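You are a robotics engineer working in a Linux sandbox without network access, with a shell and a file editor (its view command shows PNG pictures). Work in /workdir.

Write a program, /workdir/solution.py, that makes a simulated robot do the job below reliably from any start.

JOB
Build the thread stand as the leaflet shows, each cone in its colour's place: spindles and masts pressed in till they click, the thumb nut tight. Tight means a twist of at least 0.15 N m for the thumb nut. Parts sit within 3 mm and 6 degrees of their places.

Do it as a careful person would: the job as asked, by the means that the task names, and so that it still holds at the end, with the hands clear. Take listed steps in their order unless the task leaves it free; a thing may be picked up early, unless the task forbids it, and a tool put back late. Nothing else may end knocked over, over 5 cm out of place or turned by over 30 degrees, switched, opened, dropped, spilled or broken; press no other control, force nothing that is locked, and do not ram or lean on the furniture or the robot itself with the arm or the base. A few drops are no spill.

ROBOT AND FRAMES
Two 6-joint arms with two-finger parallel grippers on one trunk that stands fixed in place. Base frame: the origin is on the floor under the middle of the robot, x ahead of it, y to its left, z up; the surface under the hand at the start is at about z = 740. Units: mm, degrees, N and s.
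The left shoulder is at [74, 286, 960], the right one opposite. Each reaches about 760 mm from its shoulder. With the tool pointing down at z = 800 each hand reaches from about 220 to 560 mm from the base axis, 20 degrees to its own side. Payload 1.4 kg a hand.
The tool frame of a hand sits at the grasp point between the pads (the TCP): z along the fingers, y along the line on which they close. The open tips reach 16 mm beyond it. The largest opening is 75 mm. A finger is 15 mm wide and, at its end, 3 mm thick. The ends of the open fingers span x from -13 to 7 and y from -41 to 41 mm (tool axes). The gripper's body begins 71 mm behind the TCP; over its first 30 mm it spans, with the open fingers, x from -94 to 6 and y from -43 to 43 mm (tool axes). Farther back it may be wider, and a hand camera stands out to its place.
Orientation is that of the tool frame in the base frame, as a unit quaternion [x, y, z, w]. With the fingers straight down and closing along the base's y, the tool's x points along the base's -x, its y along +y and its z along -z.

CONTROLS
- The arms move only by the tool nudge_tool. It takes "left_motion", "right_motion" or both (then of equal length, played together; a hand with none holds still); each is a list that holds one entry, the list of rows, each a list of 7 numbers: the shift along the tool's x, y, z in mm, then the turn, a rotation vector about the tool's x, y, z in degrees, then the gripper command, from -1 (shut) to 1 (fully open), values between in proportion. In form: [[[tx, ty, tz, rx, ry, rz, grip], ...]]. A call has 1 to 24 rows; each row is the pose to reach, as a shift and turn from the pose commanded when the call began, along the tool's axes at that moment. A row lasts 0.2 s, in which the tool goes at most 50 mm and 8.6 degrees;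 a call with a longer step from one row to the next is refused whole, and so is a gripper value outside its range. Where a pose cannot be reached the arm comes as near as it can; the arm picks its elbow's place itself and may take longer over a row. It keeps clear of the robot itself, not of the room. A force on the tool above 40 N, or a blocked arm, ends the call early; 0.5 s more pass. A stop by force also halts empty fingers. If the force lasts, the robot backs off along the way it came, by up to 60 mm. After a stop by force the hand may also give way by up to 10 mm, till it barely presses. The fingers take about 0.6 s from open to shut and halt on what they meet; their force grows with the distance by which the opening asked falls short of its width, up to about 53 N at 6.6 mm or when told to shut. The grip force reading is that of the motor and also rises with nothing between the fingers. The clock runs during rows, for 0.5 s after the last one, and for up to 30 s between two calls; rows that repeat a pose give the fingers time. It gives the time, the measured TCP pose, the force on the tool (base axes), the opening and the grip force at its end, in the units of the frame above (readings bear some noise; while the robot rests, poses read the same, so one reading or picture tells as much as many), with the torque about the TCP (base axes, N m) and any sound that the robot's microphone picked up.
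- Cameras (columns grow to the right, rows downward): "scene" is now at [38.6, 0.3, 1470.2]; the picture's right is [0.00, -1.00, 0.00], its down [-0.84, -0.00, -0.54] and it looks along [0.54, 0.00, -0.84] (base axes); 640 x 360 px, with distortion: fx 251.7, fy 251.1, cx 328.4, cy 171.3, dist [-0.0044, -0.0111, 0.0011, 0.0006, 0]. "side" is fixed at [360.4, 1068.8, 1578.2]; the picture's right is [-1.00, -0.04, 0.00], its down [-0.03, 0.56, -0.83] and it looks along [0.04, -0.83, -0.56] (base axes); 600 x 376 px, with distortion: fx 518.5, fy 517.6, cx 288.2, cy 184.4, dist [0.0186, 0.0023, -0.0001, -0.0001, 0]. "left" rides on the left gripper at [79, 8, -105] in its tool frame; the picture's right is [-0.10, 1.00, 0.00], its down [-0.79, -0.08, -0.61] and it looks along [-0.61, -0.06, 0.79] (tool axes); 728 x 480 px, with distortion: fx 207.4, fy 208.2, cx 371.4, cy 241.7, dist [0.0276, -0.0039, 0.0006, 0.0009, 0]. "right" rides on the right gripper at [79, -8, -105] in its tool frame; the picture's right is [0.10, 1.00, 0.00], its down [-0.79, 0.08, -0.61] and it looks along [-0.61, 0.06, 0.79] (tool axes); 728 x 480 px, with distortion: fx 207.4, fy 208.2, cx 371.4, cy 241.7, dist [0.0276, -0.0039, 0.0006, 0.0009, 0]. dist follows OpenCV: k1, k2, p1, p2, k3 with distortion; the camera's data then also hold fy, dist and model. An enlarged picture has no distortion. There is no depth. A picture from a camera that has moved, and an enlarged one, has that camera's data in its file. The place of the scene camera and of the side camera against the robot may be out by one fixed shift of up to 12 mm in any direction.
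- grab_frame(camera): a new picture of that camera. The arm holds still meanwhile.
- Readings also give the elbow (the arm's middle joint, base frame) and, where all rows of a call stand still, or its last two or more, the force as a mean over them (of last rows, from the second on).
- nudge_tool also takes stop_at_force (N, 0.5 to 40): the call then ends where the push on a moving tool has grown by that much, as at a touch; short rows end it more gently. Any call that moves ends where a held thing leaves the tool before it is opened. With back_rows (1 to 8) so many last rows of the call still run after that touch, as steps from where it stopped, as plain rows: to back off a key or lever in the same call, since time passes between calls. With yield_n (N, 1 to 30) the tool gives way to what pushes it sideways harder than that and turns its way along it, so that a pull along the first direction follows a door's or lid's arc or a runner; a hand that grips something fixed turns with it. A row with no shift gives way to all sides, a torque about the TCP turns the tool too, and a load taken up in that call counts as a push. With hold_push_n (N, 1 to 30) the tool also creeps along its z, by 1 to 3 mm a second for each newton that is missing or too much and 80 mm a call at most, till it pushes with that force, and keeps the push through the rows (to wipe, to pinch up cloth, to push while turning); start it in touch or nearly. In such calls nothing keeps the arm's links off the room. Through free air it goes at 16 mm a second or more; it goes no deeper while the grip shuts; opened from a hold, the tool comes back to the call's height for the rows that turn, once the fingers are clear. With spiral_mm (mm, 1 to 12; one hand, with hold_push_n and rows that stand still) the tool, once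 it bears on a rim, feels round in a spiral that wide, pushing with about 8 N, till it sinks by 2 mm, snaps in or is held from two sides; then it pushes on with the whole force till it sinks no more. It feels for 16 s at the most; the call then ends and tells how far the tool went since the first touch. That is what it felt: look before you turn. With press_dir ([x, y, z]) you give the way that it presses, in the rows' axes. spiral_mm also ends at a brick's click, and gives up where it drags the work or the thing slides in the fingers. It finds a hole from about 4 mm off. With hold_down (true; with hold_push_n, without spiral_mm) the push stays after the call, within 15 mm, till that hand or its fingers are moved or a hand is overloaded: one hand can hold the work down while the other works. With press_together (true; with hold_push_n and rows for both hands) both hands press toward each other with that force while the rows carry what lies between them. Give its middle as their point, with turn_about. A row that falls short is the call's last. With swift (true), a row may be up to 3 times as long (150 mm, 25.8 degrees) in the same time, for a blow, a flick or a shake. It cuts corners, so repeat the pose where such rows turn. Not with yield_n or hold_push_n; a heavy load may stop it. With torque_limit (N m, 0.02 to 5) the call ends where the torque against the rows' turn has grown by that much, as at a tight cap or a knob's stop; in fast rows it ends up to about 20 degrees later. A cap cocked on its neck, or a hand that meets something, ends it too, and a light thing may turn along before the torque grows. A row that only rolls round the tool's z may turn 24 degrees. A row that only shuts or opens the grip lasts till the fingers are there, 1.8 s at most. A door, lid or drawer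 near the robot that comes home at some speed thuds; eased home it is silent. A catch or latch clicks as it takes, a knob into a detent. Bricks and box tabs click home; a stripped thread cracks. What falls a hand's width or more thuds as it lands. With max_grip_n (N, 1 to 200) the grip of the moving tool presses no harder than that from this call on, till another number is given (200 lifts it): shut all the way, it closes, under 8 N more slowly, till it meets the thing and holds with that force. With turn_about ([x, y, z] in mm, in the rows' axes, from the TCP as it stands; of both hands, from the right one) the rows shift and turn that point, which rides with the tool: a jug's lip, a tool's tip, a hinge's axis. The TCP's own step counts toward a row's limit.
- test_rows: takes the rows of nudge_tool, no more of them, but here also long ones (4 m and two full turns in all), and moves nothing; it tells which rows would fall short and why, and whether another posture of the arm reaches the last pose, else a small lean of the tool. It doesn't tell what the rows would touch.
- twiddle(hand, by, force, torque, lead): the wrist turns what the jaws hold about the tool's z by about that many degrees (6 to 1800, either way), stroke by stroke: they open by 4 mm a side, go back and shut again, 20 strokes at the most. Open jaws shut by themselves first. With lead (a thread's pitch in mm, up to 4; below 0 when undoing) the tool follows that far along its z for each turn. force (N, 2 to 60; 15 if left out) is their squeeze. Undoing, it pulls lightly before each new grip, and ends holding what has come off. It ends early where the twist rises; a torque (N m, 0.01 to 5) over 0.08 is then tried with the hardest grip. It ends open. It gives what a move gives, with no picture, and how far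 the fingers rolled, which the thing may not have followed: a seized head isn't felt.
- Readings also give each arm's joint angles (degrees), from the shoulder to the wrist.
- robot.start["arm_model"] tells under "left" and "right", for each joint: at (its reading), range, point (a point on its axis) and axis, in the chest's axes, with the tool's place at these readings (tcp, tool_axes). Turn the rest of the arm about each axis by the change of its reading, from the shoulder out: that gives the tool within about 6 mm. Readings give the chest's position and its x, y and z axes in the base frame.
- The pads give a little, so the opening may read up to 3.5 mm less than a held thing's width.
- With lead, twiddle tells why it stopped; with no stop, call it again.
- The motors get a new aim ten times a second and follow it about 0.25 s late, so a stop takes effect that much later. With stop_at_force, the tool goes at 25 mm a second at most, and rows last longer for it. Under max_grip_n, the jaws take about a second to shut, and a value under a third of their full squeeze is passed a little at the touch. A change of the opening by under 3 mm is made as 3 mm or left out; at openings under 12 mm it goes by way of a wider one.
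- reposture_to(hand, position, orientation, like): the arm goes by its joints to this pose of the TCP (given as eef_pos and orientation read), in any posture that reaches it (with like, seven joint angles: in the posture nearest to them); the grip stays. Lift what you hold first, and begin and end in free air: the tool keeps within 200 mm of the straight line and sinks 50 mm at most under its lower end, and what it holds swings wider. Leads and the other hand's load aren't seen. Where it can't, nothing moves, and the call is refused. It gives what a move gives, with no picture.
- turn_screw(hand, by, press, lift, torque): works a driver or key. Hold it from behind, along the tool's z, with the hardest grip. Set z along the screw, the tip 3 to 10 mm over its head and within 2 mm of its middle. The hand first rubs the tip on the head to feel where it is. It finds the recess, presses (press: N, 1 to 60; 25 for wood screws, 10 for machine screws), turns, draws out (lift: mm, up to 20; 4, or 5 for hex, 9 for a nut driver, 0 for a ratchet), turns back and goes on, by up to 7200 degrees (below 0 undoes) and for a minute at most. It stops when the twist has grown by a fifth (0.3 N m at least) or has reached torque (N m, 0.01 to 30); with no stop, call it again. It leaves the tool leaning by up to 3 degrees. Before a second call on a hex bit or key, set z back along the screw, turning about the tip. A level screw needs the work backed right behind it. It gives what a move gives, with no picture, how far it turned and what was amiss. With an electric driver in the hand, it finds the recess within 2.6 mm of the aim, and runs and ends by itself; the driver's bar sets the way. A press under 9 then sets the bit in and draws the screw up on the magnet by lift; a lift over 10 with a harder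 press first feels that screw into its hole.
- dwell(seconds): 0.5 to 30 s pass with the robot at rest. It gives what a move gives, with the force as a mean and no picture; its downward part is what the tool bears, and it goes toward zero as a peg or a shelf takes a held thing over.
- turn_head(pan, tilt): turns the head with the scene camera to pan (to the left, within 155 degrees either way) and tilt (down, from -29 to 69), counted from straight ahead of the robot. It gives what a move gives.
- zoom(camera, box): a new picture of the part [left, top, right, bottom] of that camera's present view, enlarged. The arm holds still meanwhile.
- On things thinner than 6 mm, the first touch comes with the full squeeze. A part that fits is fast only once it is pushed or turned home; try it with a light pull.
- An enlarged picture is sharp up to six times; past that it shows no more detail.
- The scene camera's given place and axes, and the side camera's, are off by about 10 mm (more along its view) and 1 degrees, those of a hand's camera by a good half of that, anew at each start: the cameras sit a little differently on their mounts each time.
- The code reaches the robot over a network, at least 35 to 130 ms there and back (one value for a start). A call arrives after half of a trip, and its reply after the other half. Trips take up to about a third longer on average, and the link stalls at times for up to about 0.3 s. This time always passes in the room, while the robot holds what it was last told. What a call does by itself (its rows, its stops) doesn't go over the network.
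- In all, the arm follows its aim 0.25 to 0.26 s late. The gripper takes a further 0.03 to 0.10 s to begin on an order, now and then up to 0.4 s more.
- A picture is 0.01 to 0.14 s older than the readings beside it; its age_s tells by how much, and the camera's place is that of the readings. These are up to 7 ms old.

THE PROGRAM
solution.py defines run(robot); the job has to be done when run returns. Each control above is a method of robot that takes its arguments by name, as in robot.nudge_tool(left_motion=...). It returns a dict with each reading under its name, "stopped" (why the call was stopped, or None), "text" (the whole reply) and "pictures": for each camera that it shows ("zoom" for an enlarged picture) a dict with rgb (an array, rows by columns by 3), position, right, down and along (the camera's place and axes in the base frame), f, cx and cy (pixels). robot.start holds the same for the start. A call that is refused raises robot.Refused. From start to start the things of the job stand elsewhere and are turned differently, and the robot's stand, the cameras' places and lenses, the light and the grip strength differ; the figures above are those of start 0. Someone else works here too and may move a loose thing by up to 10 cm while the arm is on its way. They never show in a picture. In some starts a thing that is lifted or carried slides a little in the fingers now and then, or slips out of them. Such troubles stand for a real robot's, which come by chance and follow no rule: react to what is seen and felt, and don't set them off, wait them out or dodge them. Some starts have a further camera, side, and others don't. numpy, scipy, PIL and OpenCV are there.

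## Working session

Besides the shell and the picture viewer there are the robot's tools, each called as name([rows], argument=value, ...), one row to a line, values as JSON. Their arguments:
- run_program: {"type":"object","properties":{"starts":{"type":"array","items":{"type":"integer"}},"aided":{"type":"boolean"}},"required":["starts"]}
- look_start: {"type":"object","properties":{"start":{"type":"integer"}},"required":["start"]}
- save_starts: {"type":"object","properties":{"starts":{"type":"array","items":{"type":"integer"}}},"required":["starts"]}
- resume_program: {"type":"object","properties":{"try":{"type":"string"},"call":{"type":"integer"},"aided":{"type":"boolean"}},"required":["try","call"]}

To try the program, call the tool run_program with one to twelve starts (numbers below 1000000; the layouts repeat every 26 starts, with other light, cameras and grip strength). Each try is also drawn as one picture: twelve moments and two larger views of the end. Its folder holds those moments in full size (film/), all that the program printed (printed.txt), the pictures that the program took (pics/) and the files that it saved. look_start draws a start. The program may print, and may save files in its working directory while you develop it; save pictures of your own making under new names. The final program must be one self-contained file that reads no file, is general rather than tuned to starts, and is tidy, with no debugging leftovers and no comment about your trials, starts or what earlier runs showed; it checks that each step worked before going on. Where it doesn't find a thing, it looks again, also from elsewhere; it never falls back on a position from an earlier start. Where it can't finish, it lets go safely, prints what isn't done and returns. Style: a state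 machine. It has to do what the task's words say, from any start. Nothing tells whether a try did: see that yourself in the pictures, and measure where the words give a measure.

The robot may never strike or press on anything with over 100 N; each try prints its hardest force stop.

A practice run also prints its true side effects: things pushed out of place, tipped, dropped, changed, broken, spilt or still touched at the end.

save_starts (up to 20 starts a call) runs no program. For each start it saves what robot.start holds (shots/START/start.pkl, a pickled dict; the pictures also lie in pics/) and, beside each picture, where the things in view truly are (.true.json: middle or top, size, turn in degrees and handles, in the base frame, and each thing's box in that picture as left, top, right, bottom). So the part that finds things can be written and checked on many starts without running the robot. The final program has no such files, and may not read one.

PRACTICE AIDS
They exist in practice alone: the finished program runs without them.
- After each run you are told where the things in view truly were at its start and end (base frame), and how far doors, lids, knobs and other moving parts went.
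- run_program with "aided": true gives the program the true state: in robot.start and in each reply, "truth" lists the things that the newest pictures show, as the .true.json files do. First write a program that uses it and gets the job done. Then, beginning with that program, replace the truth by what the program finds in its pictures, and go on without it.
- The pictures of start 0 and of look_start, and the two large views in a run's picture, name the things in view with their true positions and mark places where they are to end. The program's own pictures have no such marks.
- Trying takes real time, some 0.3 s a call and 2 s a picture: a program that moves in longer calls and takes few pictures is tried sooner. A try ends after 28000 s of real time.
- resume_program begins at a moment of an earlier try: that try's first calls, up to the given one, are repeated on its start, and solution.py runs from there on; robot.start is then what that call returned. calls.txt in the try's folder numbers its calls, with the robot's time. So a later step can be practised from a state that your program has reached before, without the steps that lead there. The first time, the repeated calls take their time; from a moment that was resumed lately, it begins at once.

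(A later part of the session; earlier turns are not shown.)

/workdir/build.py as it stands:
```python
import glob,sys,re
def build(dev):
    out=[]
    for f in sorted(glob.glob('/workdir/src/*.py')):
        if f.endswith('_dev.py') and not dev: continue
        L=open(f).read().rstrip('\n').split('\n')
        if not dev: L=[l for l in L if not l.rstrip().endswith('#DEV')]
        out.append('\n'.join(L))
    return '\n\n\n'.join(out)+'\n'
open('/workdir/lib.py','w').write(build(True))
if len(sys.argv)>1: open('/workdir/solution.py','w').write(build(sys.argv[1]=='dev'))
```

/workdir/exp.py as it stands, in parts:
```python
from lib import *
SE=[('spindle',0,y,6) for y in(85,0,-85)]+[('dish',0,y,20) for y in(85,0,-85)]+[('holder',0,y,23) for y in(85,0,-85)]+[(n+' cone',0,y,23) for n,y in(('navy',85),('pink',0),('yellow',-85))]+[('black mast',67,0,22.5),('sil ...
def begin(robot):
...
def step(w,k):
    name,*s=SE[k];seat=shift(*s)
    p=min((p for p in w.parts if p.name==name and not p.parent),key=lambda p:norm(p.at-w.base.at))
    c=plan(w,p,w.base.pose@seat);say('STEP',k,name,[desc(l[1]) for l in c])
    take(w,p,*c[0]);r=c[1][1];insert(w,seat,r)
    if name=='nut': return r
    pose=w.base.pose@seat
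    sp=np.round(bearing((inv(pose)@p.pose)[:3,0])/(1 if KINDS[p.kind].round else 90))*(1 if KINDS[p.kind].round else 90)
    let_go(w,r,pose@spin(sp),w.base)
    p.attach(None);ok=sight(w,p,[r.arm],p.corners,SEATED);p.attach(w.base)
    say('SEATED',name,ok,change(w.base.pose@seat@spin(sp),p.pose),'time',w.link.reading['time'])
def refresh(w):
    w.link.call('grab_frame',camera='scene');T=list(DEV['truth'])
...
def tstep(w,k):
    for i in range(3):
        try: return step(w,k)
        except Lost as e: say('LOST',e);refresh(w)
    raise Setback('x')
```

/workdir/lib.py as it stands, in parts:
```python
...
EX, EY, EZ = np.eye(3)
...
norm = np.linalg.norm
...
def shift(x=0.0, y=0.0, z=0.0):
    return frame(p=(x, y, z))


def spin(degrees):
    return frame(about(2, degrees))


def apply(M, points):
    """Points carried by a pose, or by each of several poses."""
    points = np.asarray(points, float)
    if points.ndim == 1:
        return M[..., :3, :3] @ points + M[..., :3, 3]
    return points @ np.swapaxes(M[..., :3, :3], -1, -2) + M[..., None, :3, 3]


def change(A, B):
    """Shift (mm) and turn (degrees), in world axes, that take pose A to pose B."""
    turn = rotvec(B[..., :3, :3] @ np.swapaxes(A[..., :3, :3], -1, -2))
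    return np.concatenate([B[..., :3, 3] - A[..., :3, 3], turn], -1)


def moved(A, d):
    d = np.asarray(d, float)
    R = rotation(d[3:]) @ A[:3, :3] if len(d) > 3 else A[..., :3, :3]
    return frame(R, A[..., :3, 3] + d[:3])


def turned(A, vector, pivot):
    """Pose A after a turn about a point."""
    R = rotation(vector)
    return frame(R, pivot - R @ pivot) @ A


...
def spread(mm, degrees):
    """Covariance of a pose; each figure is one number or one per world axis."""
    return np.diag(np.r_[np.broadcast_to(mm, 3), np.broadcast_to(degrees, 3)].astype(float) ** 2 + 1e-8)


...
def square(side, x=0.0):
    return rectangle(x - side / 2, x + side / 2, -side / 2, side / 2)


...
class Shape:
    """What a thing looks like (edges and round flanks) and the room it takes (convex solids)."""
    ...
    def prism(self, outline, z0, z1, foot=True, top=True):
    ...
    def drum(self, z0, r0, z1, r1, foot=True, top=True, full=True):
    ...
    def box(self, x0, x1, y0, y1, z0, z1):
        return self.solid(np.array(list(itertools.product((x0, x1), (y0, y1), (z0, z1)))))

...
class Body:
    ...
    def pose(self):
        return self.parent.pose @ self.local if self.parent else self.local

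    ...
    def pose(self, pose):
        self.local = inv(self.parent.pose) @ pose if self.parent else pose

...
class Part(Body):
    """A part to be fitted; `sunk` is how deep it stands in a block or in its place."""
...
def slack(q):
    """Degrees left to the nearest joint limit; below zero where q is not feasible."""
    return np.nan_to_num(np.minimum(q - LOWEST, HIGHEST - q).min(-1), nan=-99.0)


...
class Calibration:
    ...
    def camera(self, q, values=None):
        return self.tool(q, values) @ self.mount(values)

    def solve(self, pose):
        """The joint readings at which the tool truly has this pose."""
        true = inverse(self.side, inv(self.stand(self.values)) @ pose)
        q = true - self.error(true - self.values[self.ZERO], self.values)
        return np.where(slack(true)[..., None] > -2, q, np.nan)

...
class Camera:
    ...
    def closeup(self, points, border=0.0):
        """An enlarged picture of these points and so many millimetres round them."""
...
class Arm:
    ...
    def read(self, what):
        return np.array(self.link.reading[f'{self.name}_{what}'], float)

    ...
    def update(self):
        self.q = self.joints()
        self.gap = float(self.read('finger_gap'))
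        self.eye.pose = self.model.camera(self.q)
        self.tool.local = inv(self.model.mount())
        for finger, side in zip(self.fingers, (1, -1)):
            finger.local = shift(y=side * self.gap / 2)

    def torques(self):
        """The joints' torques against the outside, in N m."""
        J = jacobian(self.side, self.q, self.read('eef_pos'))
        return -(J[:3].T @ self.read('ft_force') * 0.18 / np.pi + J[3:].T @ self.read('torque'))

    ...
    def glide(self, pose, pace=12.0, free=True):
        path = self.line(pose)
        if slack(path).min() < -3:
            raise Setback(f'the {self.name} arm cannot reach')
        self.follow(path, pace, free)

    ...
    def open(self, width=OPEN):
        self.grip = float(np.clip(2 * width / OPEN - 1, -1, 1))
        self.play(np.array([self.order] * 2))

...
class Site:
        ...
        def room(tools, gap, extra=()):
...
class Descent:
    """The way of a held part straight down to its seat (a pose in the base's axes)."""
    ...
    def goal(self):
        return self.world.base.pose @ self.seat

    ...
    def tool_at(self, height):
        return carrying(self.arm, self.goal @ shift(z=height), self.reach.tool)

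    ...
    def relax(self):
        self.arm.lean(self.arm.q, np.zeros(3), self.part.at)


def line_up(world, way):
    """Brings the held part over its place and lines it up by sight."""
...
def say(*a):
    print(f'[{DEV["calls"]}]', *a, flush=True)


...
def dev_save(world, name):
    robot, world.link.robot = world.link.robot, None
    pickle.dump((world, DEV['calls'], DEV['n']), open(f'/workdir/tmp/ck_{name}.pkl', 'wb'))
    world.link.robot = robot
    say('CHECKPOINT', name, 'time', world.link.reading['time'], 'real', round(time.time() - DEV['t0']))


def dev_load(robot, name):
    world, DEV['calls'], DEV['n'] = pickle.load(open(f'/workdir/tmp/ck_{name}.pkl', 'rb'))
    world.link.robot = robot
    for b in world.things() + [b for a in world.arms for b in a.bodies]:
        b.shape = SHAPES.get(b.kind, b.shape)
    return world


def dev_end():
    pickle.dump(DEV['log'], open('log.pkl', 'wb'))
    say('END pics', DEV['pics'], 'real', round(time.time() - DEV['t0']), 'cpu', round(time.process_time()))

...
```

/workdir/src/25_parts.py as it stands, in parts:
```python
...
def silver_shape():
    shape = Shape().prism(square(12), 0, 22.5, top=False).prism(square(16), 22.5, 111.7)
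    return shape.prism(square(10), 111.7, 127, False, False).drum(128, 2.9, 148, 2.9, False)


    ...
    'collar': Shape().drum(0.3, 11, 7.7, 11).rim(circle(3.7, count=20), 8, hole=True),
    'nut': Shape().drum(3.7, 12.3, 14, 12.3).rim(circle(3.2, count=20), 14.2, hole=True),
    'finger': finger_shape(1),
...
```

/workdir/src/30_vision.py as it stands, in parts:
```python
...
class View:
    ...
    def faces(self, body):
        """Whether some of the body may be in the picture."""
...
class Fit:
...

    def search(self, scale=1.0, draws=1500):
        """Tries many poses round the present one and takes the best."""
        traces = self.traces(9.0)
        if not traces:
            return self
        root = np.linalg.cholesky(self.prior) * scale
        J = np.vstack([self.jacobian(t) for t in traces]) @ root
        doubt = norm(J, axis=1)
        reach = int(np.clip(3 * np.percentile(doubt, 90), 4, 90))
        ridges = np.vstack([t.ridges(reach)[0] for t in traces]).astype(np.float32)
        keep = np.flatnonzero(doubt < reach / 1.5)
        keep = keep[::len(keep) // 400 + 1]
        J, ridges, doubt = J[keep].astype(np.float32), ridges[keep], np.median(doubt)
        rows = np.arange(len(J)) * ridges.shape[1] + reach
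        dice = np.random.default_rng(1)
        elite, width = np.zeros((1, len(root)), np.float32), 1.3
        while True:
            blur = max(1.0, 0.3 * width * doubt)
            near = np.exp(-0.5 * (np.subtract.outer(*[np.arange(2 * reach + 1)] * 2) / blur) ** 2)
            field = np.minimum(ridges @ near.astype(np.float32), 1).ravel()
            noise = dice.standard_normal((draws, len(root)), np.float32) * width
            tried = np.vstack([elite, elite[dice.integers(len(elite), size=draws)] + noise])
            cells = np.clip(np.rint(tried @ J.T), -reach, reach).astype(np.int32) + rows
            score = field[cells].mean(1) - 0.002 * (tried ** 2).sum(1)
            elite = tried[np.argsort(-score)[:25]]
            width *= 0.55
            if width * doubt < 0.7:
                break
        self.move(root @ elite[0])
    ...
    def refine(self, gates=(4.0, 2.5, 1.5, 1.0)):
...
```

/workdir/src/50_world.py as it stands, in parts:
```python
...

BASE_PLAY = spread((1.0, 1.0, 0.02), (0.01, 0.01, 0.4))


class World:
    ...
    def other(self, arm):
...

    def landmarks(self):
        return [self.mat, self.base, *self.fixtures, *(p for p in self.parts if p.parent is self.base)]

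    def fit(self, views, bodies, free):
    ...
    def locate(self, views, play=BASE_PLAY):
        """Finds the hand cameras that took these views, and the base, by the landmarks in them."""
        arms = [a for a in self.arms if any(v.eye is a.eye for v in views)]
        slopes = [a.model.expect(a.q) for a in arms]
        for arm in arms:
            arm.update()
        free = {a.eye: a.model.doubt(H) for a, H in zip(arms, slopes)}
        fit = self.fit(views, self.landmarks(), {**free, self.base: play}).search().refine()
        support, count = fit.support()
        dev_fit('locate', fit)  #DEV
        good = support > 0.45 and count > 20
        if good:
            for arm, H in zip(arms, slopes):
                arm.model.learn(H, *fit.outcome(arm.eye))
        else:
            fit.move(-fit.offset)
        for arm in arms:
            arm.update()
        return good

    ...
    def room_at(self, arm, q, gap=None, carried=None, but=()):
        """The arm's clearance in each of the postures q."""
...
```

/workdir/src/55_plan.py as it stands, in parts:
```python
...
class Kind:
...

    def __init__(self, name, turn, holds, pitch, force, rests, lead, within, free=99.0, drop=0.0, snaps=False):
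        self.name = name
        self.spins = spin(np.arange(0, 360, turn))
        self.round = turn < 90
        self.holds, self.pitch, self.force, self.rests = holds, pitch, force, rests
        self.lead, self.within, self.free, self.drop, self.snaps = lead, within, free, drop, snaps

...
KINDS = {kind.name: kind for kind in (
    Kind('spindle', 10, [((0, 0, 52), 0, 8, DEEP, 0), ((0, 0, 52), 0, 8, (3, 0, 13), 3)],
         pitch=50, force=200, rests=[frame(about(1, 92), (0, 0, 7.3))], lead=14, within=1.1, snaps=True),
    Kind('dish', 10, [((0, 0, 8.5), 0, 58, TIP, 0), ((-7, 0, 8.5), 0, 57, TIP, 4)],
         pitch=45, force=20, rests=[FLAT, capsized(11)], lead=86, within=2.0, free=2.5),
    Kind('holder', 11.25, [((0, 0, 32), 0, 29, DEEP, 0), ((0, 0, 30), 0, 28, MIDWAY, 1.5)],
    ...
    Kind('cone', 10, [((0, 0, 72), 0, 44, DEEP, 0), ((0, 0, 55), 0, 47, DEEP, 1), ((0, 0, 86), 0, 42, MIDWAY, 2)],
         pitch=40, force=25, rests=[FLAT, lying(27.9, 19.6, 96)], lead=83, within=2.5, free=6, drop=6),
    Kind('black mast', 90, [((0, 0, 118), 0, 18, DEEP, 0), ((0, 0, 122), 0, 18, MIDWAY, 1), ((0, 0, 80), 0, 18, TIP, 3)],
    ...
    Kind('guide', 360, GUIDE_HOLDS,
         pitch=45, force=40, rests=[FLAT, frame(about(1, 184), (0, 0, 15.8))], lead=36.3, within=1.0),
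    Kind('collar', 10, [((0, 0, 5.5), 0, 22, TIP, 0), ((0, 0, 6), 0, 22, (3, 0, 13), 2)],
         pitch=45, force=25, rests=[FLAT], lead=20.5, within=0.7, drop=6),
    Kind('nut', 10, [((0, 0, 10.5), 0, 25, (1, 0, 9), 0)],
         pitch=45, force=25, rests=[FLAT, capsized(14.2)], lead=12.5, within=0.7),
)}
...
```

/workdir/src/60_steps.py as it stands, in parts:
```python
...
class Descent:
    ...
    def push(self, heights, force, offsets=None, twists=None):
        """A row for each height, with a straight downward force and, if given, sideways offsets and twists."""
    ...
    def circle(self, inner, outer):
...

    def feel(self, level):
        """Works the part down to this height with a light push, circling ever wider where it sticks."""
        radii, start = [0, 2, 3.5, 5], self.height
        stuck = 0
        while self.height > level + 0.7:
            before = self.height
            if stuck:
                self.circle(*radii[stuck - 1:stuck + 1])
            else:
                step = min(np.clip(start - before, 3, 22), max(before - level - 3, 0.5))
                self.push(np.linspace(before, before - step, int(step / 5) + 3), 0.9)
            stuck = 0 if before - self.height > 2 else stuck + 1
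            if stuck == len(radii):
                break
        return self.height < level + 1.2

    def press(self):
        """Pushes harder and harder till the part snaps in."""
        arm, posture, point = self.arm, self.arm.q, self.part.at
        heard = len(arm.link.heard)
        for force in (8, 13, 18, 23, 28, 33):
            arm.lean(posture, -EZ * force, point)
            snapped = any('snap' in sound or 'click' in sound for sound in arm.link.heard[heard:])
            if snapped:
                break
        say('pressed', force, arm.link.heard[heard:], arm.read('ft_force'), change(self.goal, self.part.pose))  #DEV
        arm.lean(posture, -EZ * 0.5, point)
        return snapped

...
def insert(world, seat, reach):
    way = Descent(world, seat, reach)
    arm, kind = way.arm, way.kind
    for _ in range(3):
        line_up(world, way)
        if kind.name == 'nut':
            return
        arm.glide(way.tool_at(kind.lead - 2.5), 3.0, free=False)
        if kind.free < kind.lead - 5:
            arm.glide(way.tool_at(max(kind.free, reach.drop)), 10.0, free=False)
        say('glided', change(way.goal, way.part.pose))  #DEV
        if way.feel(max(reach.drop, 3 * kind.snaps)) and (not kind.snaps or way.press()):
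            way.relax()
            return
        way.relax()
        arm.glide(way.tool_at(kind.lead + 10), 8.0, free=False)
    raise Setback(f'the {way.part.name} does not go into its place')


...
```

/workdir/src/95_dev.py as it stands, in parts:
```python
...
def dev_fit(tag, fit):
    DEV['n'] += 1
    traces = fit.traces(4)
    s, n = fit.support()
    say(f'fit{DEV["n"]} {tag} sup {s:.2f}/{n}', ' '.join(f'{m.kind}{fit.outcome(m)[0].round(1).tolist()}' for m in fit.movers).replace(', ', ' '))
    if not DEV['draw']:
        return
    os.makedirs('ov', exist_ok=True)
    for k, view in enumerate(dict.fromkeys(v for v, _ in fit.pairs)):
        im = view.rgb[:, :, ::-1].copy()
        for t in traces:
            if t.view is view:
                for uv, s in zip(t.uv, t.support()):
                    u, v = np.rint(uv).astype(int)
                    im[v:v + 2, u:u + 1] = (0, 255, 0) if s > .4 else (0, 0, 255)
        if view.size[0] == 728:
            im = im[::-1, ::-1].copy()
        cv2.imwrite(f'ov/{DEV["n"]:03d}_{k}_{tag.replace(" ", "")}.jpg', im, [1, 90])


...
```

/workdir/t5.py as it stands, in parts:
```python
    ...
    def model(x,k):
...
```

```bash
cd /workdir && python3 - <<'EOF'
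s=open('src/60_steps.py').read()
a=s.index('    def feel(self');b=s.index('    def press(self')
s=s[:a]+'''    def feel(self, level, near):
        """Works the part down to this height with a light push, circling ever wider where it sticks too high."""
        radii, start = [0, 2, 3.5, 5], self.height
        stuck = 0
        while self.height > level + 0.4 and stuck < len(radii):
            before = self.height
            if stuck:
                self.circle(*radii[stuck - 1:stuck + 1])
            else:
                step = min(np.clip(start - before, 3, 22), max(before - level - 3, 0.5))
                self.push(np.linspace(before, before - step, int(step / 5) + 3), 0.9)
            stuck = 0 if before - self.height > 2 else stuck + 1
            if stuck and self.height < level + near:
                break
        return self.height < level + near

'''+s[b:]
s=s.replace("way.feel(max(reach.drop, 3 * kind.snaps)) and","way.feel(max(reach.drop, 2 * kind.snaps), kind.near) and")
open('src/60_steps.py','w').write(s)
s=open('src/55_plan.py').read()
s=s.replace("free=99.0, drop=0.0, snaps=False):","free=99.0, near=3.5, drop=0.0, snaps=False):").replace("self.lead, self.within, self.free, self.drop, self.snaps = lead, within, free, drop, snaps","self.lead, self.within, self.free, self.near = lead, within, free, near\n        self.drop, self.snaps = drop, snaps")
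s=s.replace("free=2.5)","free=2.5, near=1.0)").replace("free=6, drop=6","free=0, drop=6").replace("lead=20.5, within=0.7, drop=6","lead=21.5, within=0.7, near=5, drop=6").replace("lead=36.3","lead=37").replace("lead=12.5","lead=13")
open('src/55_plan.py','w').write(s)
s=open('src/50_world.py').read()
s=s.replace("*(p for p in self.parts if p.parent is self.base)]","*(p for p in self.parts if p.parent is self.base and KINDS[p.kind].snaps)]")
open('src/50_world.py','w').write(s)
s=open('exp.py').read()
s=s.replace("('black mast',67,0,22.5),('silver mast',67,0,132),('guide',67,0,243.7),('collar',67,0,259.5),('nut',67,0,267.5)","('black mast',67,0,23),('silver mast',67,0,133),('guide',67,0,245),('collar',67,0,261),('nut',67,0,269)")
s=s.replace("    say('SEATED',name,ok,change(w.base.pose@seat@spin(sp),p.pose),'time',w.link.reading['time'])","    say('SEATED',name,ok,change(w.base.pose@seat@spin(sp),p.pose),'time',w.link.reading['time'])\n    if KINDS[p.kind].snaps: p.local=seat@spin(sp)")
open('exp.py','w').write(s)
EOF
python3 build.py; cat > solution.py <<'EOF'
import sys
sys.path.insert(0,'/workdir')
from exp import *
def run(robot):
  try:
    w=dev_load(robot,'a15')
    for p in w.parts:
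        if p.parent and KINDS[p.kind].snaps:
            s=min((s for s in SE if s[0]==p.name),key=lambda s:norm(np.subtract(s[1:],p.local[:3,3])));p.local=shift(*s[1:])
    w.parts.append(Part('nut',shift(378,-205,749)))
    tstep(w,15);dev_save(w,'a16')
    r=tstep(w,16);w.r=r;dev_save(w,'a17')
  finally: dev_end()
EOF
```

```text
(no output)
```

resume_program(try="016_start0", call=366, aided=true)

```text
start 0: the program ran to its end; ended at 822 s after 41 calls; force stops 0; side effects: cone nut is still touched; picture: runs/017_start0/film.png
truly, at the start (base frame, mm): cone dish middle [357.0, 343.0, 750.0], turned -169.0 degrees; cone holder middle [326.0, 29.0, 771.0], turned 15.0 degrees; navy thread cone middle [702.0, 185.0, 792.0], turned 54.0 degrees; cone dish middle [568.0, 101.0, 754.0], turned -35.0 degrees; cone holder middle [720.0, 309.0, 762.0], turned 75.0 degrees; pink thread cone middle [473.0, 371.0, 792.0], turned 176.0 degrees; cone dish middle [356.0, 257.0, 754.0], turned 5.0 degrees; cone holder middle [523.0, 180.0, 771.0], turned 39.0 degrees; yellow thread cone middle [518.0, 258.0, 801.0], turned -105.0 degrees; thread guide middle [538.0, -512.0, 757.0], turned -72.0 degrees; spacer collar middle [380.0, -465.0, 761.0], turned -90.0 degrees; spindle middle [380.0, -290.0, 802.0], turned -90.0 degrees; spindle middle [380.0, -345.0, 802.0], turned -90.0 degrees; spindle middle [380.0, -400.0, 802.0], turned -90.0 degrees; black mast middle [455.0, -300.0, 818.0], turned -90.0 degrees; silver mast middle [455.0, -375.0, 826.0], turned -90.0 degrees
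truly, at the end (base frame, mm): cone dish middle [500.0, -185.0, 774.0], turned 126.0 degrees; cone holder middle [500.0, -16.0, 795.0], turned 22.0 degrees; navy thread cone middle [499.0, -16.0, 825.0], turned 34.0 degrees; cone dish middle [501.0, -16.0, 774.0], turned -54.0 degrees; cone holder middle [500.0, -185.0, 795.0], turned 34.0 degrees; pink thread cone middle [501.0, -102.0, 825.0], turned 153.0 degrees; cone dish middle [501.0, -101.0, 774.0], turned -45.0 degrees; cone holder middle [501.0, -101.0, 795.0], turned -27.0 degrees; yellow thread cone middle [499.0, -187.0, 825.0], turned -146.0 degrees; thread guide middle [535.0, -100.0, 1000.0], turned -91.0 degrees; spacer collar middle [567.0, -101.0, 1015.0], turned -67.0 degrees; spindle middle [500.0, -15.0, 805.0], turned -59.0 degrees; spindle middle [500.0, -100.0, 805.0], turned -47.0 degrees; spindle middle [500.0, -185.0, 805.0], turned -69.0 degrees; black mast middle [567.0, -100.0, 838.0], turned -90.0 degrees; silver mast middle [567.0, -100.0, 956.0], turned -91.0 degrees
[366] STEP 15 collar ['r p45 az-20 d0 $1.1', 'r p45 az1 d0 $1.2']
[368] fit107 locate sup 0.94/97 lens[0.1 0.0 0.4 -0.1 -0.1 0.1] base[0.0 0.0 0.0 0.0 0.0 0.0]
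[368] fit108 collar sup 0.81/117 collar[2.1 -0.8 -0.8 -0.2 -1.2 0.0]
[368] take collar r p45 az-20 d0 $1.1 shift [ 1.78 -0.71 -0.93 -0.18 -1.21  0.  ]
[370] gap 19.6 miss [ 0.92  0.18 -1.05  0.03  0.17 -0.11]
[376] fit109 locate sup 0.78/161 lens[0.1 0.4 0.2 -0.0 0.0 0.1] lens[0.3 -0.8 0.2 -0.1 -0.1 -0.1] base[-1.4 1.8 -0.0 -0.0 -0.0 -0.5]
[376] fit110 collar sup 0.80/127 collar[-1.1 0.3 1.1 1.1 -0.2 -0.0]
[381] aligned [ 1.04  1.16 -6.33 -0.89  0.21  0.87] [-0.18 -0.04 25.9  -0.08 -0.1  21.11]
[382] glided [ 0.28 -0.23 20.77 -0.14 -0.18 21.03]
[383] push 0.9 17.8 0.0 [ 0.16 -0.07 16.58 -0.    0.12 20.96] [1.5 1.  0.2]
[384] push 0.9 12.4 0.0 [ 0.13 -0.42  9.    0.    0.39 20.84] [7.1 3.7 3.3]
[385] push 0.9 3.0 0.0 [ 0.25  0.18  3.51  0.09 -0.06 20.91] [1.8 1.2 1.8]
[386] push 0.9 3.0 0.0 [-0.05  0.23  3.6  -0.03  0.01 21.09] [-0.6 -0.3 -0.2]
[390] fit111 locate sup 0.60/54 lens[0.1 -0.1 0.5 -0.0 -0.1 0.0] base[-0.5 0.1 -0.0 0.0 -0.0 -0.1]
[390] fit112 collar sup 0.71/114 collar[0.8 -0.5 1.5 -0.5 -5.1 0.1]
[390] SEATED collar True [ 1.22 -0.49  1.54 -0.43 -5.12  0.16] time 781.8
[390] CHECKPOINT a16 time 781.8 real 828
[390] STEP 16 nut ['r p45 az30 d0 $1.2', 'r p45 az20 d0 $0.9']
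[392] fit113 locate sup 0.78/137 lens[-0.2 -0.2 -0.1 -0.0 0.1 -0.0] base[0.2 0.3 0.0 0.0 0.0 0.1]
[392] fit114 nut sup 0.69/112 nut[0.3 5.0 0.2 -0.8 1.0 -0.1]
[392] take nut r p45 az30 d0 $1.2 shift [ 0.62  5.23  0.35 -0.83  1.   -0.08]
[395] gap 22.3 miss [ 1.02  0.53  2.3   0.03 -0.5  -0.35]
[403] fit115 locate sup 0.66/77 lens[-0.4 0.2 -1.7 0.2 0.3 -0.0] lens[-0.2 0.4 -0.3 0.0 0.1 0.1] base[0.9 -0.9 0.0 0.0 0.0 -0.2]
[403] fit116 nut sup 0.53/159 nut[1.4 0.4 -2.7 -0.2 0.9 -0.2]
[407] aligned [ 2.08 -1.38 -0.49  0.62 -1.63  0.12] [ 0.04  0.33 15.23  0.09  0.03 -9.89]
[407] CHECKPOINT a17 time 821.5 real 858
[407] END pics 7 real 858 cpu 7
```

```bash
cd /workdir && python3 ov.py 017 2 1 112 114 115 116
```

```text
(no output)
```

View /workdir/tmp/m.png

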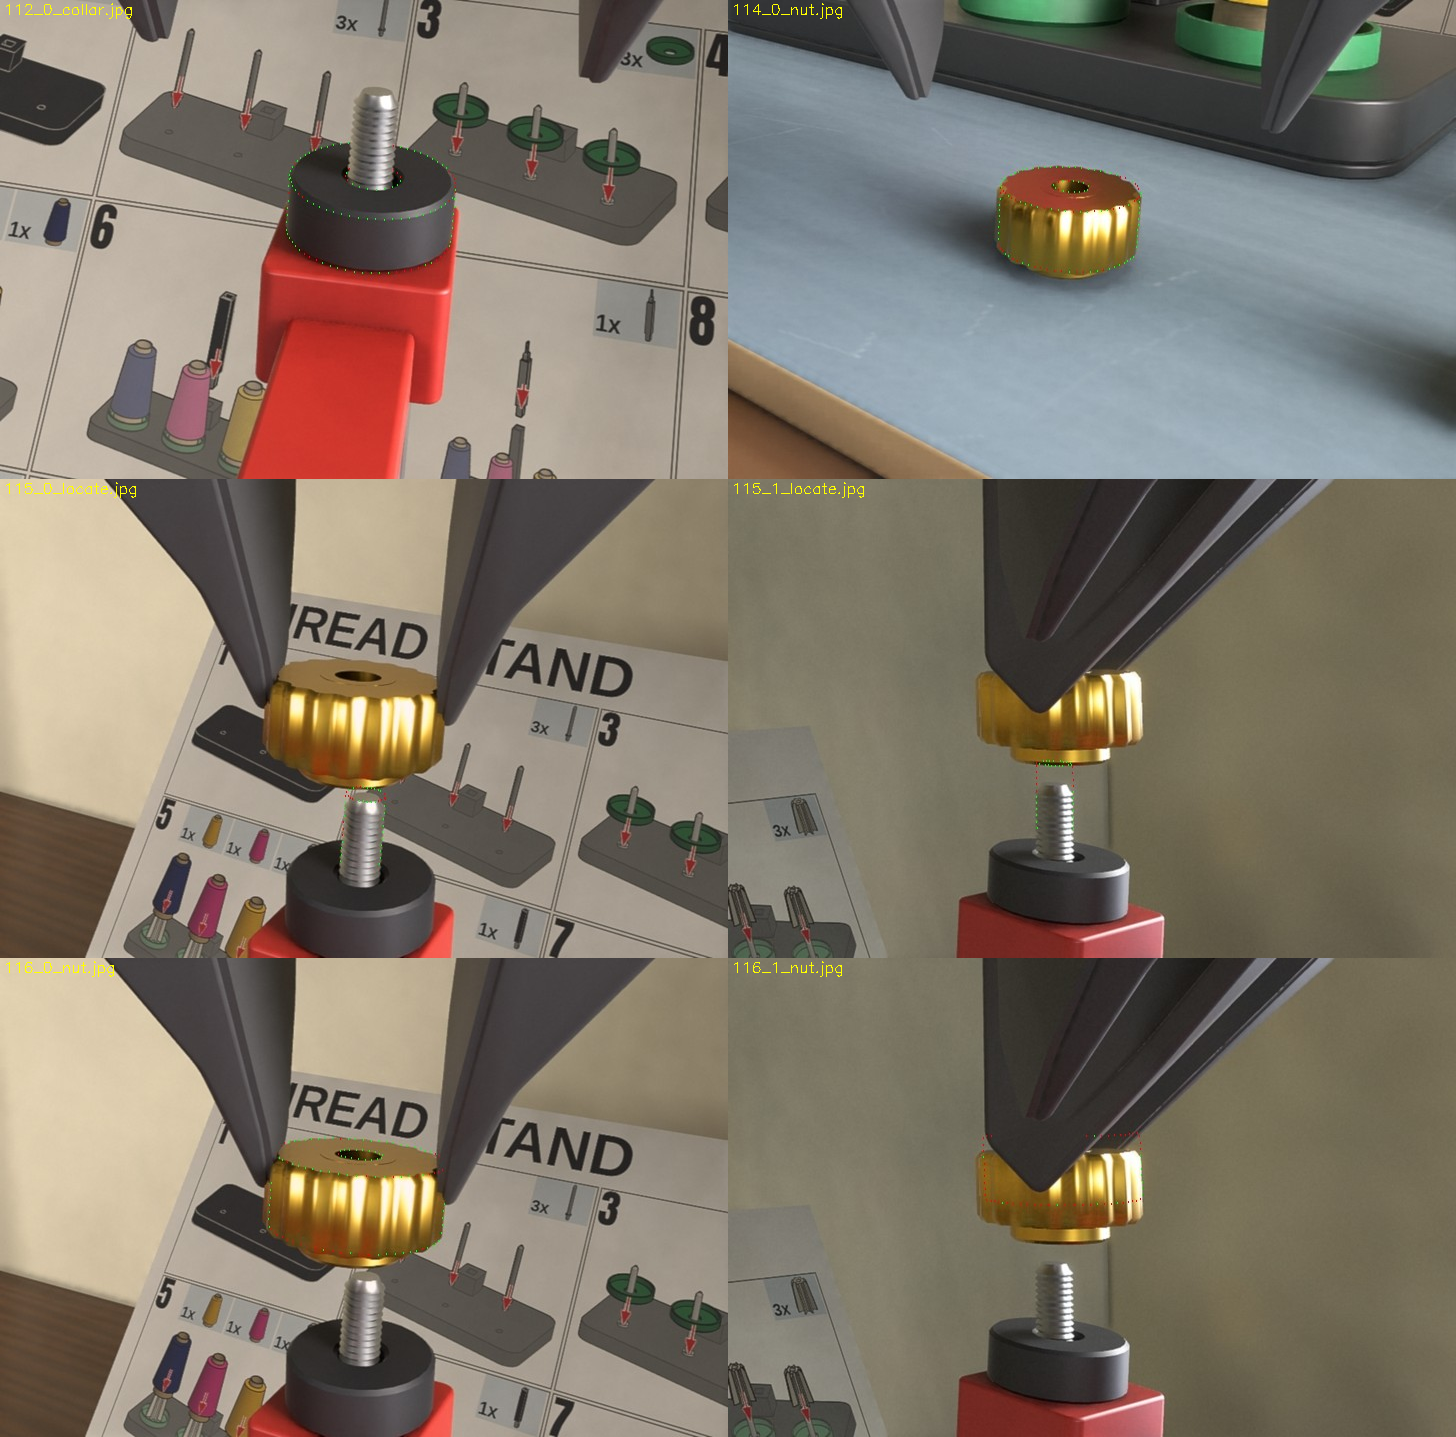

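```bash
cd /workdir && python3 - <<'EOF'
s=open('src/50_world.py').read()
s=s.replace('''    def landmarks(self):
        return [self.mat, self.base, *self.fixtures, *(p for p in self.parts if p.parent is self.base and KINDS[p.kind].snaps)]
''','''    def fitted(self):
        return [p for p in self.parts if p.parent is self.base]
''')
s=s.replace('''        fit = self.fit(views, self.landmarks(), {**free, self.base: play}).search().refine()
''','''        loose = {p: p.local for p in self.fitted() if not KINDS[p.kind].snaps and any(v.faces(p) for v in views)}
        fit = self.fit(views, [self.mat, self.base, *self.fixtures, *self.fitted()],
                       {**free, self.base: play, **dict.fromkeys(loose, PART_PLAY)})
        fit.search(movers=len(free) + 1).refine()
''')
s=s.replace('''        for arm in arms:
            arm.update()
        return good
''','''        for part, local in loose.items():
            part.local = local
        for arm in arms:
            arm.update()
        return good
''')
s=s.replace("BASE_PLAY = spread((1.0, 1.0, 0.02), (0.01, 0.01, 0.4))\n","BASE_PLAY = spread((1.0, 1.0, 0.02), (0.01, 0.01, 0.4))\nPART_PLAY = spread((1.0, 1.0, 0.5), (0.7, 0.7, 1.0))\n")
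open('src/50_world.py','w').write(s)
s=open('src/30_vision.py').read()
s=s.replace('''    def search(self, scale=1.0, draws=1500):
        """Tries many poses round the present one and takes the best."""''','''    def search(self, movers=9, draws=1500):
        """Tries many poses of the first movers round the present ones and takes the best."""''')
s=s.replace("root = np.linalg.cholesky(self.prior) * scale","root = np.linalg.cholesky(self.prior)[:, :6 * movers]")
s=s.replace("elite, width = np.zeros((1, len(root)), np.float32), 1.3","elite, width = np.zeros((1, J.shape[1]), np.float32), 1.3").replace("dice.standard_normal((draws, len(root)), np.float32)","dice.standard_normal((draws, J.shape[1]), np.float32)")
open('src/30_vision.py','w').write(s)
s=open('src/25_parts.py').read()
s=s.replace("return shape.prism(square(10), 111.7, 127, False, False).drum(128, 2.9, 148, 2.9, False)","shape.prism(square(10), 111.7, 123, False, False).box(-4, 4, -4, 4, 123, 128)\n    return shape.drum(128, 2.9, 147, 2.9, False, False).drum(147, 2.9, 148, 2, False)")
s=s.replace("'nut': Shape().drum(3.7, 12.3, 14, 12.3).rim","'nut': Shape().drum(0, 7.5, 3.7, 7.5, top=False).drum(3.7, 12.3, 14, 12.3).rim")
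open('src/25_parts.py','w').write(s)
s=open('src/95_dev.py').read()
s=s.replace("for m in fit.movers)","for m in fit.movers if tag != 'locate' or m.kind in ('lens', 'base'))")
open('src/95_dev.py','w').write(s)
EOF
python3 build.py; cat > solution.py <<'EOF'
import sys
sys.path.insert(0,'/workdir')
from exp import *
def run(robot):
  try:
    w=dev_load(robot,'a17');r=w.r;arm=r.arm;other=w.other(arm);nut=arm.load
    seat=shift(67,0,269)
    way=Descent(w,seat,r)
    az=np.arange(-90,90,2.5)
    T=np.array([turned(way.tool_at(12),EZ*a,way.goal[:3,3]) for a in az]);q=arm.model.solve(T)
    ok=slack(q)>1;room=np.full(len(az),-9.);room[ok]=w.room_at(arm,q[ok],but=[p for p in w.parts if p.kind in('silver mast','collar')])
    say(az[ok],room[ok])
    good=az[ok&(room>3)];hi,lo=good.max(),good.min()
    r.tool=turned(r.tool,EZ*hi,way.goal[:3,3])
    line_up(w,way)
    def look(t):
        pts=apply(way.goal,[(0,0,-8),(0,0,30)]);v=other.camera.closeup(pts,15);say('look',t,change(way.goal,nut.pose),arm.read('ft_force'),arm.read('torque'),arm.gap)
    arm.glide(way.tool_at(11),3.0,free=False);look('glided')
    way.circle(0,2);look('circled')
    way.relax();dev_save(w,'a18')
    n=int((hi-lo)/7.5)+1
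    h=way.height
    way.push(np.full(n,h),1.5,None,np.linspace(0,lo-hi,n+1)[1:]);look('turned')
    way.relax();look('relaxed')
    arm.open(33);look('open')
    w.hi,w.lo=hi,lo;dev_save(w,'a19')
  finally: dev_end()
EOF
```

```text
(no output)
```

resume_program(try="017_start0", call=407, aided=true)

```text
start 0: the program crashed; ended at 822 s after 0 calls; force stops 0; side effects: cone nut is still touched; picture: runs/018_start0/film.png
truly, at the start (base frame, mm): cone dish middle [357.0, 343.0, 750.0], turned -169.0 degrees; cone holder middle [326.0, 29.0, 771.0], turned 15.0 degrees; navy thread cone middle [702.0, 185.0, 792.0], turned 54.0 degrees; cone dish middle [568.0, 101.0, 754.0], turned -35.0 degrees; cone holder middle [720.0, 309.0, 762.0], turned 75.0 degrees; pink thread cone middle [473.0, 371.0, 792.0], turned 176.0 degrees; cone dish middle [356.0, 257.0, 754.0], turned 5.0 degrees; cone holder middle [523.0, 180.0, 771.0], turned 39.0 degrees; yellow thread cone middle [518.0, 258.0, 801.0], turned -105.0 degrees; thread guide middle [538.0, -512.0, 757.0], turned -72.0 degrees; spacer collar middle [380.0, -465.0, 761.0], turned -90.0 degrees; spindle middle [380.0, -290.0, 802.0], turned -90.0 degrees; spindle middle [380.0, -345.0, 802.0], turned -90.0 degrees; spindle middle [380.0, -400.0, 802.0], turned -90.0 degrees; black mast middle [455.0, -300.0, 818.0], turned -90.0 degrees; silver mast middle [455.0, -375.0, 826.0], turned -90.0 degrees
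truly, at the end (base frame, mm): cone dish middle [500.0, -185.0, 774.0], turned 126.0 degrees; navy thread cone middle [499.0, -16.0, 825.0], turned 34.0 degrees; cone dish middle [501.0, -16.0, 774.0], turned -54.0 degrees; pink thread cone middle [501.0, -102.0, 825.0], turned 153.0 degrees; cone dish middle [501.0, -101.0, 774.0], turned -45.0 degrees; yellow thread cone middle [499.0, -187.0, 825.0], turned -146.0 degrees; thread guide middle [535.0, -100.0, 1000.0], turned -91.0 degrees; spacer collar middle [567.0, -100.0, 1015.0], turned -67.0 degrees; black mast middle [567.0, -100.0, 838.0], turned -90.0 degrees; silver mast middle [567.0, -100.0, 956.0], turned -91.0 degrees; thumb nut middle [570.0, -101.0, 1042.0], turned -93.0 degrees; cone stand base middle [525.0, -100.0, 771.0], turned -90.0 degrees; thread stand work board middle [485.0, -100.0, 757.0], turned -90.0 degrees; thread stand leaflet middle [811.0, -91.0, 873.0], turned -95.0 degrees
truly, parts that move: pink mailer right inner wall turns from 90 (shut) to 0 (open) degrees: 0 at the start, 0 to 0 on the way, 0 at the end
[407] [-37.5 -35.  -32.5 -30.  -27.5 -25.  -22.5 -20.  -17.5 -15.  -12.5 -10.   -7.5  -5.   -2.5   0.    2.5   5.    7.5  10.   12.5  15.   17.5  20.   22.5  25.   27.5  30.   32.5  35.   37.5  40.   42.5] [-5.17 -2.73  0.26  3.3   3.58  6.37  8.45 10.96 11.75 13.26 15.88 16.51 18.37 20.55 20.64 21.76 23.88 25.23 25.68 25.9  25.87 25.84 25.81 25.78 25.75 25.72 25.7  25.68 25.65 25.63 25.61 25.6  25.58]
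[407] END pics 0 real 83 cpu 0
Traceback (most recent call last):
  File "solution.py", line 15, in run
    line_up(w,way)
    ~~~~~~~^^^^^^^
  File "/workdir/lib.py", line 1598, in line_up
    world.make_way(arm, [way.tool_at(kind.lead + 10), way.tool_at(way.reach.drop)])
    ~~~~~~~~~~~~~~^^^^^^^^^^^^^^^^^^^^^^^^^^^^^^^^^^^^^^^^^^^^^^^^^^^^^^^^^^^^^^^^^
  File "/workdir/lib.py", line 1211, in make_way
    raise Setback(f'the {arm.name} arm cannot reach')
lib.Setback: the right arm cannot reach
```

```bash
cd /workdir && python3 - <<'EOF'
s=open('solution.py').read()
s=s.replace("ok=slack(q)>1;","ok=(slack(q)>1)&(slack(arm.model.solve(moved(T,EZ*13)))>1);")
open('solution.py','w').write(s)
EOF
```

```text
(no output)
```

resume_program(try="017_start0", call=407, aided=true)

```text
start 0: the program ran to its end; ended at 851 s after 19 calls; force stops 0; side effects: none; picture: runs/019_start0/film.png
truly, at the start (base frame, mm): cone dish middle [357.0, 343.0, 750.0], turned -169.0 degrees; cone holder middle [326.0, 29.0, 771.0], turned 15.0 degrees; navy thread cone middle [702.0, 185.0, 792.0], turned 54.0 degrees; cone dish middle [568.0, 101.0, 754.0], turned -35.0 degrees; cone holder middle [720.0, 309.0, 762.0], turned 75.0 degrees; pink thread cone middle [473.0, 371.0, 792.0], turned 176.0 degrees; cone dish middle [356.0, 257.0, 754.0], turned 5.0 degrees; cone holder middle [523.0, 180.0, 771.0], turned 39.0 degrees; yellow thread cone middle [518.0, 258.0, 801.0], turned -105.0 degrees; thread guide middle [538.0, -512.0, 757.0], turned -72.0 degrees; spacer collar middle [380.0, -465.0, 761.0], turned -90.0 degrees; spindle middle [380.0, -290.0, 802.0], turned -90.0 degrees; spindle middle [380.0, -345.0, 802.0], turned -90.0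 degrees; spindle middle [380.0, -400.0, 802.0], turned -90.0 degrees; black mast middle [455.0, -300.0, 818.0], turned -90.0 degrees; silver mast middle [455.0, -375.0, 826.0], turned -90.0 degrees
truly, at the end (base frame, mm): cone dish middle [500.0, -185.0, 774.0], turned 126.0 degrees; navy thread cone middle [499.0, -16.0, 825.0], turned 34.0 degrees; cone dish middle [501.0, -16.0, 774.0], turned -54.0 degrees; pink thread cone middle [501.0, -103.0, 825.0], turned 153.0 degrees; cone dish middle [501.0, -101.0, 774.0], turned -45.0 degrees; yellow thread cone middle [499.0, -187.0, 825.0], turned -146.0 degrees; thread guide middle [535.0, -100.0, 1000.0], turned -91.0 degrees; spacer collar middle [567.0, -100.0, 1015.0], turned -67.0 degrees; black mast middle [567.0, -100.0, 838.0], turned -90.0 degrees; silver mast middle [567.0, -100.0, 956.0], turned -91.0 degrees; thumb nut middle [567.0, -100.0, 1031.0], turned -123.0 degrees; cone stand base middle [525.0, -100.0, 771.0], turned -90.0 degrees; thread stand work board middle [485.0, -100.0, 757.0], turned -90.0 degrees; coiled strap middle [411.0, 481.0, 749.0], turned 90.0 degrees; thread stand leaflet middle [811.0, -91.0, 873.0], turned -95.0 degrees; pink mailer right front ear middle [374.0, 683.0, 741.0], turned to -0.0 degrees (shut 90.0, open 0.0)
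truly, parts that move: pink mailer right front ear turns from 90 (shut) to 0 (open) degrees: -0 at the start, -0 to -0 on the way, -0 at the end
[407] [-32.5 -30.  -27.5 -25.  -22.5 -20.  -17.5 -15.  -12.5 -10.   -7.5  -5.   -2.5   0.    2.5   5.    7.5  10.   12.5  15.   17.5  20.   22.5  25.   27.5  30.   32.5  35.   37.5] [ 0.26  3.3   3.58  6.37  8.45 10.96 11.75 13.26 15.88 16.51 18.37 20.55 20.64 21.76 23.88 25.23 25.68 25.9  25.87 25.84 25.81 25.78 25.75 25.72 25.7  25.68 25.65 25.63 25.61]
[410] fit117 locate sup 0.46/187 lens[0.1 0.1 0.6 0.1 -0.1 0.0] base[-0.1 0.0 -0.0 -0.0 0.0 -0.0]
[410] fit118 nut sup 0.58/110 nut[0.9 1.6 2.9 1.2 -1.7 -0.1]
[415] aligned [-0.92  0.72 -6.24 -0.99  1.42  0.15] [-0.24 -0.05  6.76 -0.07  1.   28.04]
[417] look glided [-0.28 -0.42  7.16 -0.1   0.81 27.74] [2.3 0.1 0.4] [-0.04 -0.02  0.03] 22.4
[418] push 1.5 7.2 2.0 [ 0.67  0.03  5.88  0.1   0.46 27.98] [-3.  -0.1  1. ]
[419] look circled [ 0.67  0.03  5.88  0.1   0.46 27.98] [-3.  -0.1  1. ] [-0.02 -0.18  0.02] 22.3
[420] CHECKPOINT a18 time 845.7 real 59
[421] push 1.5 6.7 0.0 [ -0.67   1.25   6.08   0.02   0.32 -39.8 ] [2.  1.6 3.6]
[422] look turned [ -0.67   1.25   6.08   0.02   0.32 -39.8 ] [2.  1.6 3.6] [0.08 0.05 0.11] 22.3
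[424] look relaxed [ -0.92   1.63   6.31  -0.02   0.49 -39.91] [-0.7 -1.6 -1.7] [ 0.03 -0.08  0.07] 22.3
[426] look open [ -1.99   0.81   3.04  -0.51   0.77 -39.91] [1.2 0.4 1. ] [-0.01  0.   -0.02] 33.3
[426] CHECKPOINT a19 time 851.3 real 80
[426] END pics 6 real 80 cpu 1
```

```bash
cd /workdir && python3 ov.py 019 2 1 117 118 p-5 p-4 p-3 p-1; python3 - <<'EOF'
import pickle,numpy as np
np.set_printoptions(precision=2,suppress=True,linewidth=200)
L=pickle.load(open('runs/019_start0/log.pkl','rb'))
for c,a,r,o in L:
    print(c,list(a)[:1],r.get('right_eef_pos'),r.get('right_ft_force'),r.get('right_joint angles'),o[1])
EOF
```

```text
nudge_tool ['left_motion'] [563.5, -102.7, 1055.7] [1.5, 0.0, 0.7] [22.3, 30.8, 0.0, 57.6, 45.5, 93.4, 2.0] [22.35 30.9  56.81 45.46 93.74  2.1 ]
nudge_tool ['right_motion'] [565.2, -107.0, 1058.0] [6.6, 1.2, 2.6] [15.0, 45.4, 0.0, 29.6, 68.4, 62.5, -32.4] [22.35 30.9  56.81 45.46 93.74  2.1 ]
zoom ['camera'] None None None [ 14.91  46.37  27.27  69.13  62.31 -32.46]
nudge_tool ['right_motion'] [563.2, -107.0, 1050.0] [-5.1, -0.2, -3.1] [15.2, 47.8, 0.0, 26.3, 71.4, 63.1, -32.6] [ 14.91  46.37  27.27  69.13  62.31 -32.46]
nudge_tool ['right_motion'] [563.4, -106.2, 1049.0] [-1.4, -0.4, 0.5] [15.4, 48.5, 0.0, 25.0, 72.1, 63.3, -32.6] [ 15.4   49.65  22.26  73.1   63.2  -32.8 ]
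nudge_tool ['right_motion'] [563.7, -105.7, 1044.1] [-0.8, 0.2, -0.9] [15.3, 48.5, 0.0, 26.0, 71.6, 62.9, -32.8] [ 15.43  50.22  22.26  73.69  63.17 -32.88]
nudge_tool ['right_motion'] [564.2, -106.7, 1043.2] [1.6, 0.8, 0.8] [15.2, 49.7, 0.0, 23.7, 73.0, 62.9, -33.1] [ 15.3   50.35  22.26  73.86  62.82 -32.92]
nudge_tool ['right_motion'] [564.0, -106.4, 1043.2] [-6.1, -1.4, -6.7] [15.3, 48.7, 0.0, 25.9, 71.6, 63.1, -32.8] [ 15.24  50.46  22.26  74.23  63.03 -32.8 ]
nudge_tool ['right_motion'] [564.0, -106.6, 1043.5] [2.3, 0.1, 0.4] [15.3, 47.5, 0.0, 28.0, 70.3, 63.3, -32.5] [ 15.35  49.32  22.53  73.49  63.24 -32.4 ]
zoom ['camera'] None None None [ 15.32  47.23  27.77  70.65  63.18 -32.37]
nudge_tool ['right_motion'] [564.9, -106.1, 1042.2] [-3.0, -0.1, 1.0] [15.2, 46.7, 0.0, 30.0, 68.8, 63.0, -32.7] [ 15.32  47.23  27.77  70.65  63.18 -32.37]
zoom ['camera'] None None None [ 15.2   48.48  28.82  70.76  63.45 -32.62]
nudge_tool ['right_motion'] [564.6, -106.3, 1043.0] [-0.2, -0.6, 0.5] [15.2, 46.9, 0.0, 29.7, 69.2, 62.9, -32.8] [ 15.2   48.48  28.82  70.76  63.45 -32.62]
nudge_tool ['right_motion'] [560.0, -98.9, 1046.8] [2.0, 1.6, 3.6] [27.7, 40.0, 0.0, 42.3, 60.1, 116.4, 29.9] [ 15.24  47.7   28.52  70.32  62.98 -32.49]
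zoom ['camera'] None None None [ 27.67  41.28  42.05  61.71 116.86  29.71]
nudge_tool ['right_motion'] [559.9, -98.5, 1047.0] [-0.7, -1.6, -1.7] [27.7, 40.4, 0.0, 41.4, 60.8, 116.4, 30.1] [ 27.67  41.28  42.05  61.71 116.86  29.71]
zoom ['camera'] None None None [ 27.68  40.95  40.8   61.6  116.37  30.09]
nudge_tool ['right_motion'] [559.0, -99.2, 1043.9] [1.2, 0.4, 1.0] [27.8, 40.3, 0.0, 42.1, 60.7, 116.5, 30.0] [ 27.68  40.95  40.8   61.6  116.37  30.09]
zoom ['camera'] None None None [ 27.68  40.95  40.8   61.6  116.37  30.09]
```

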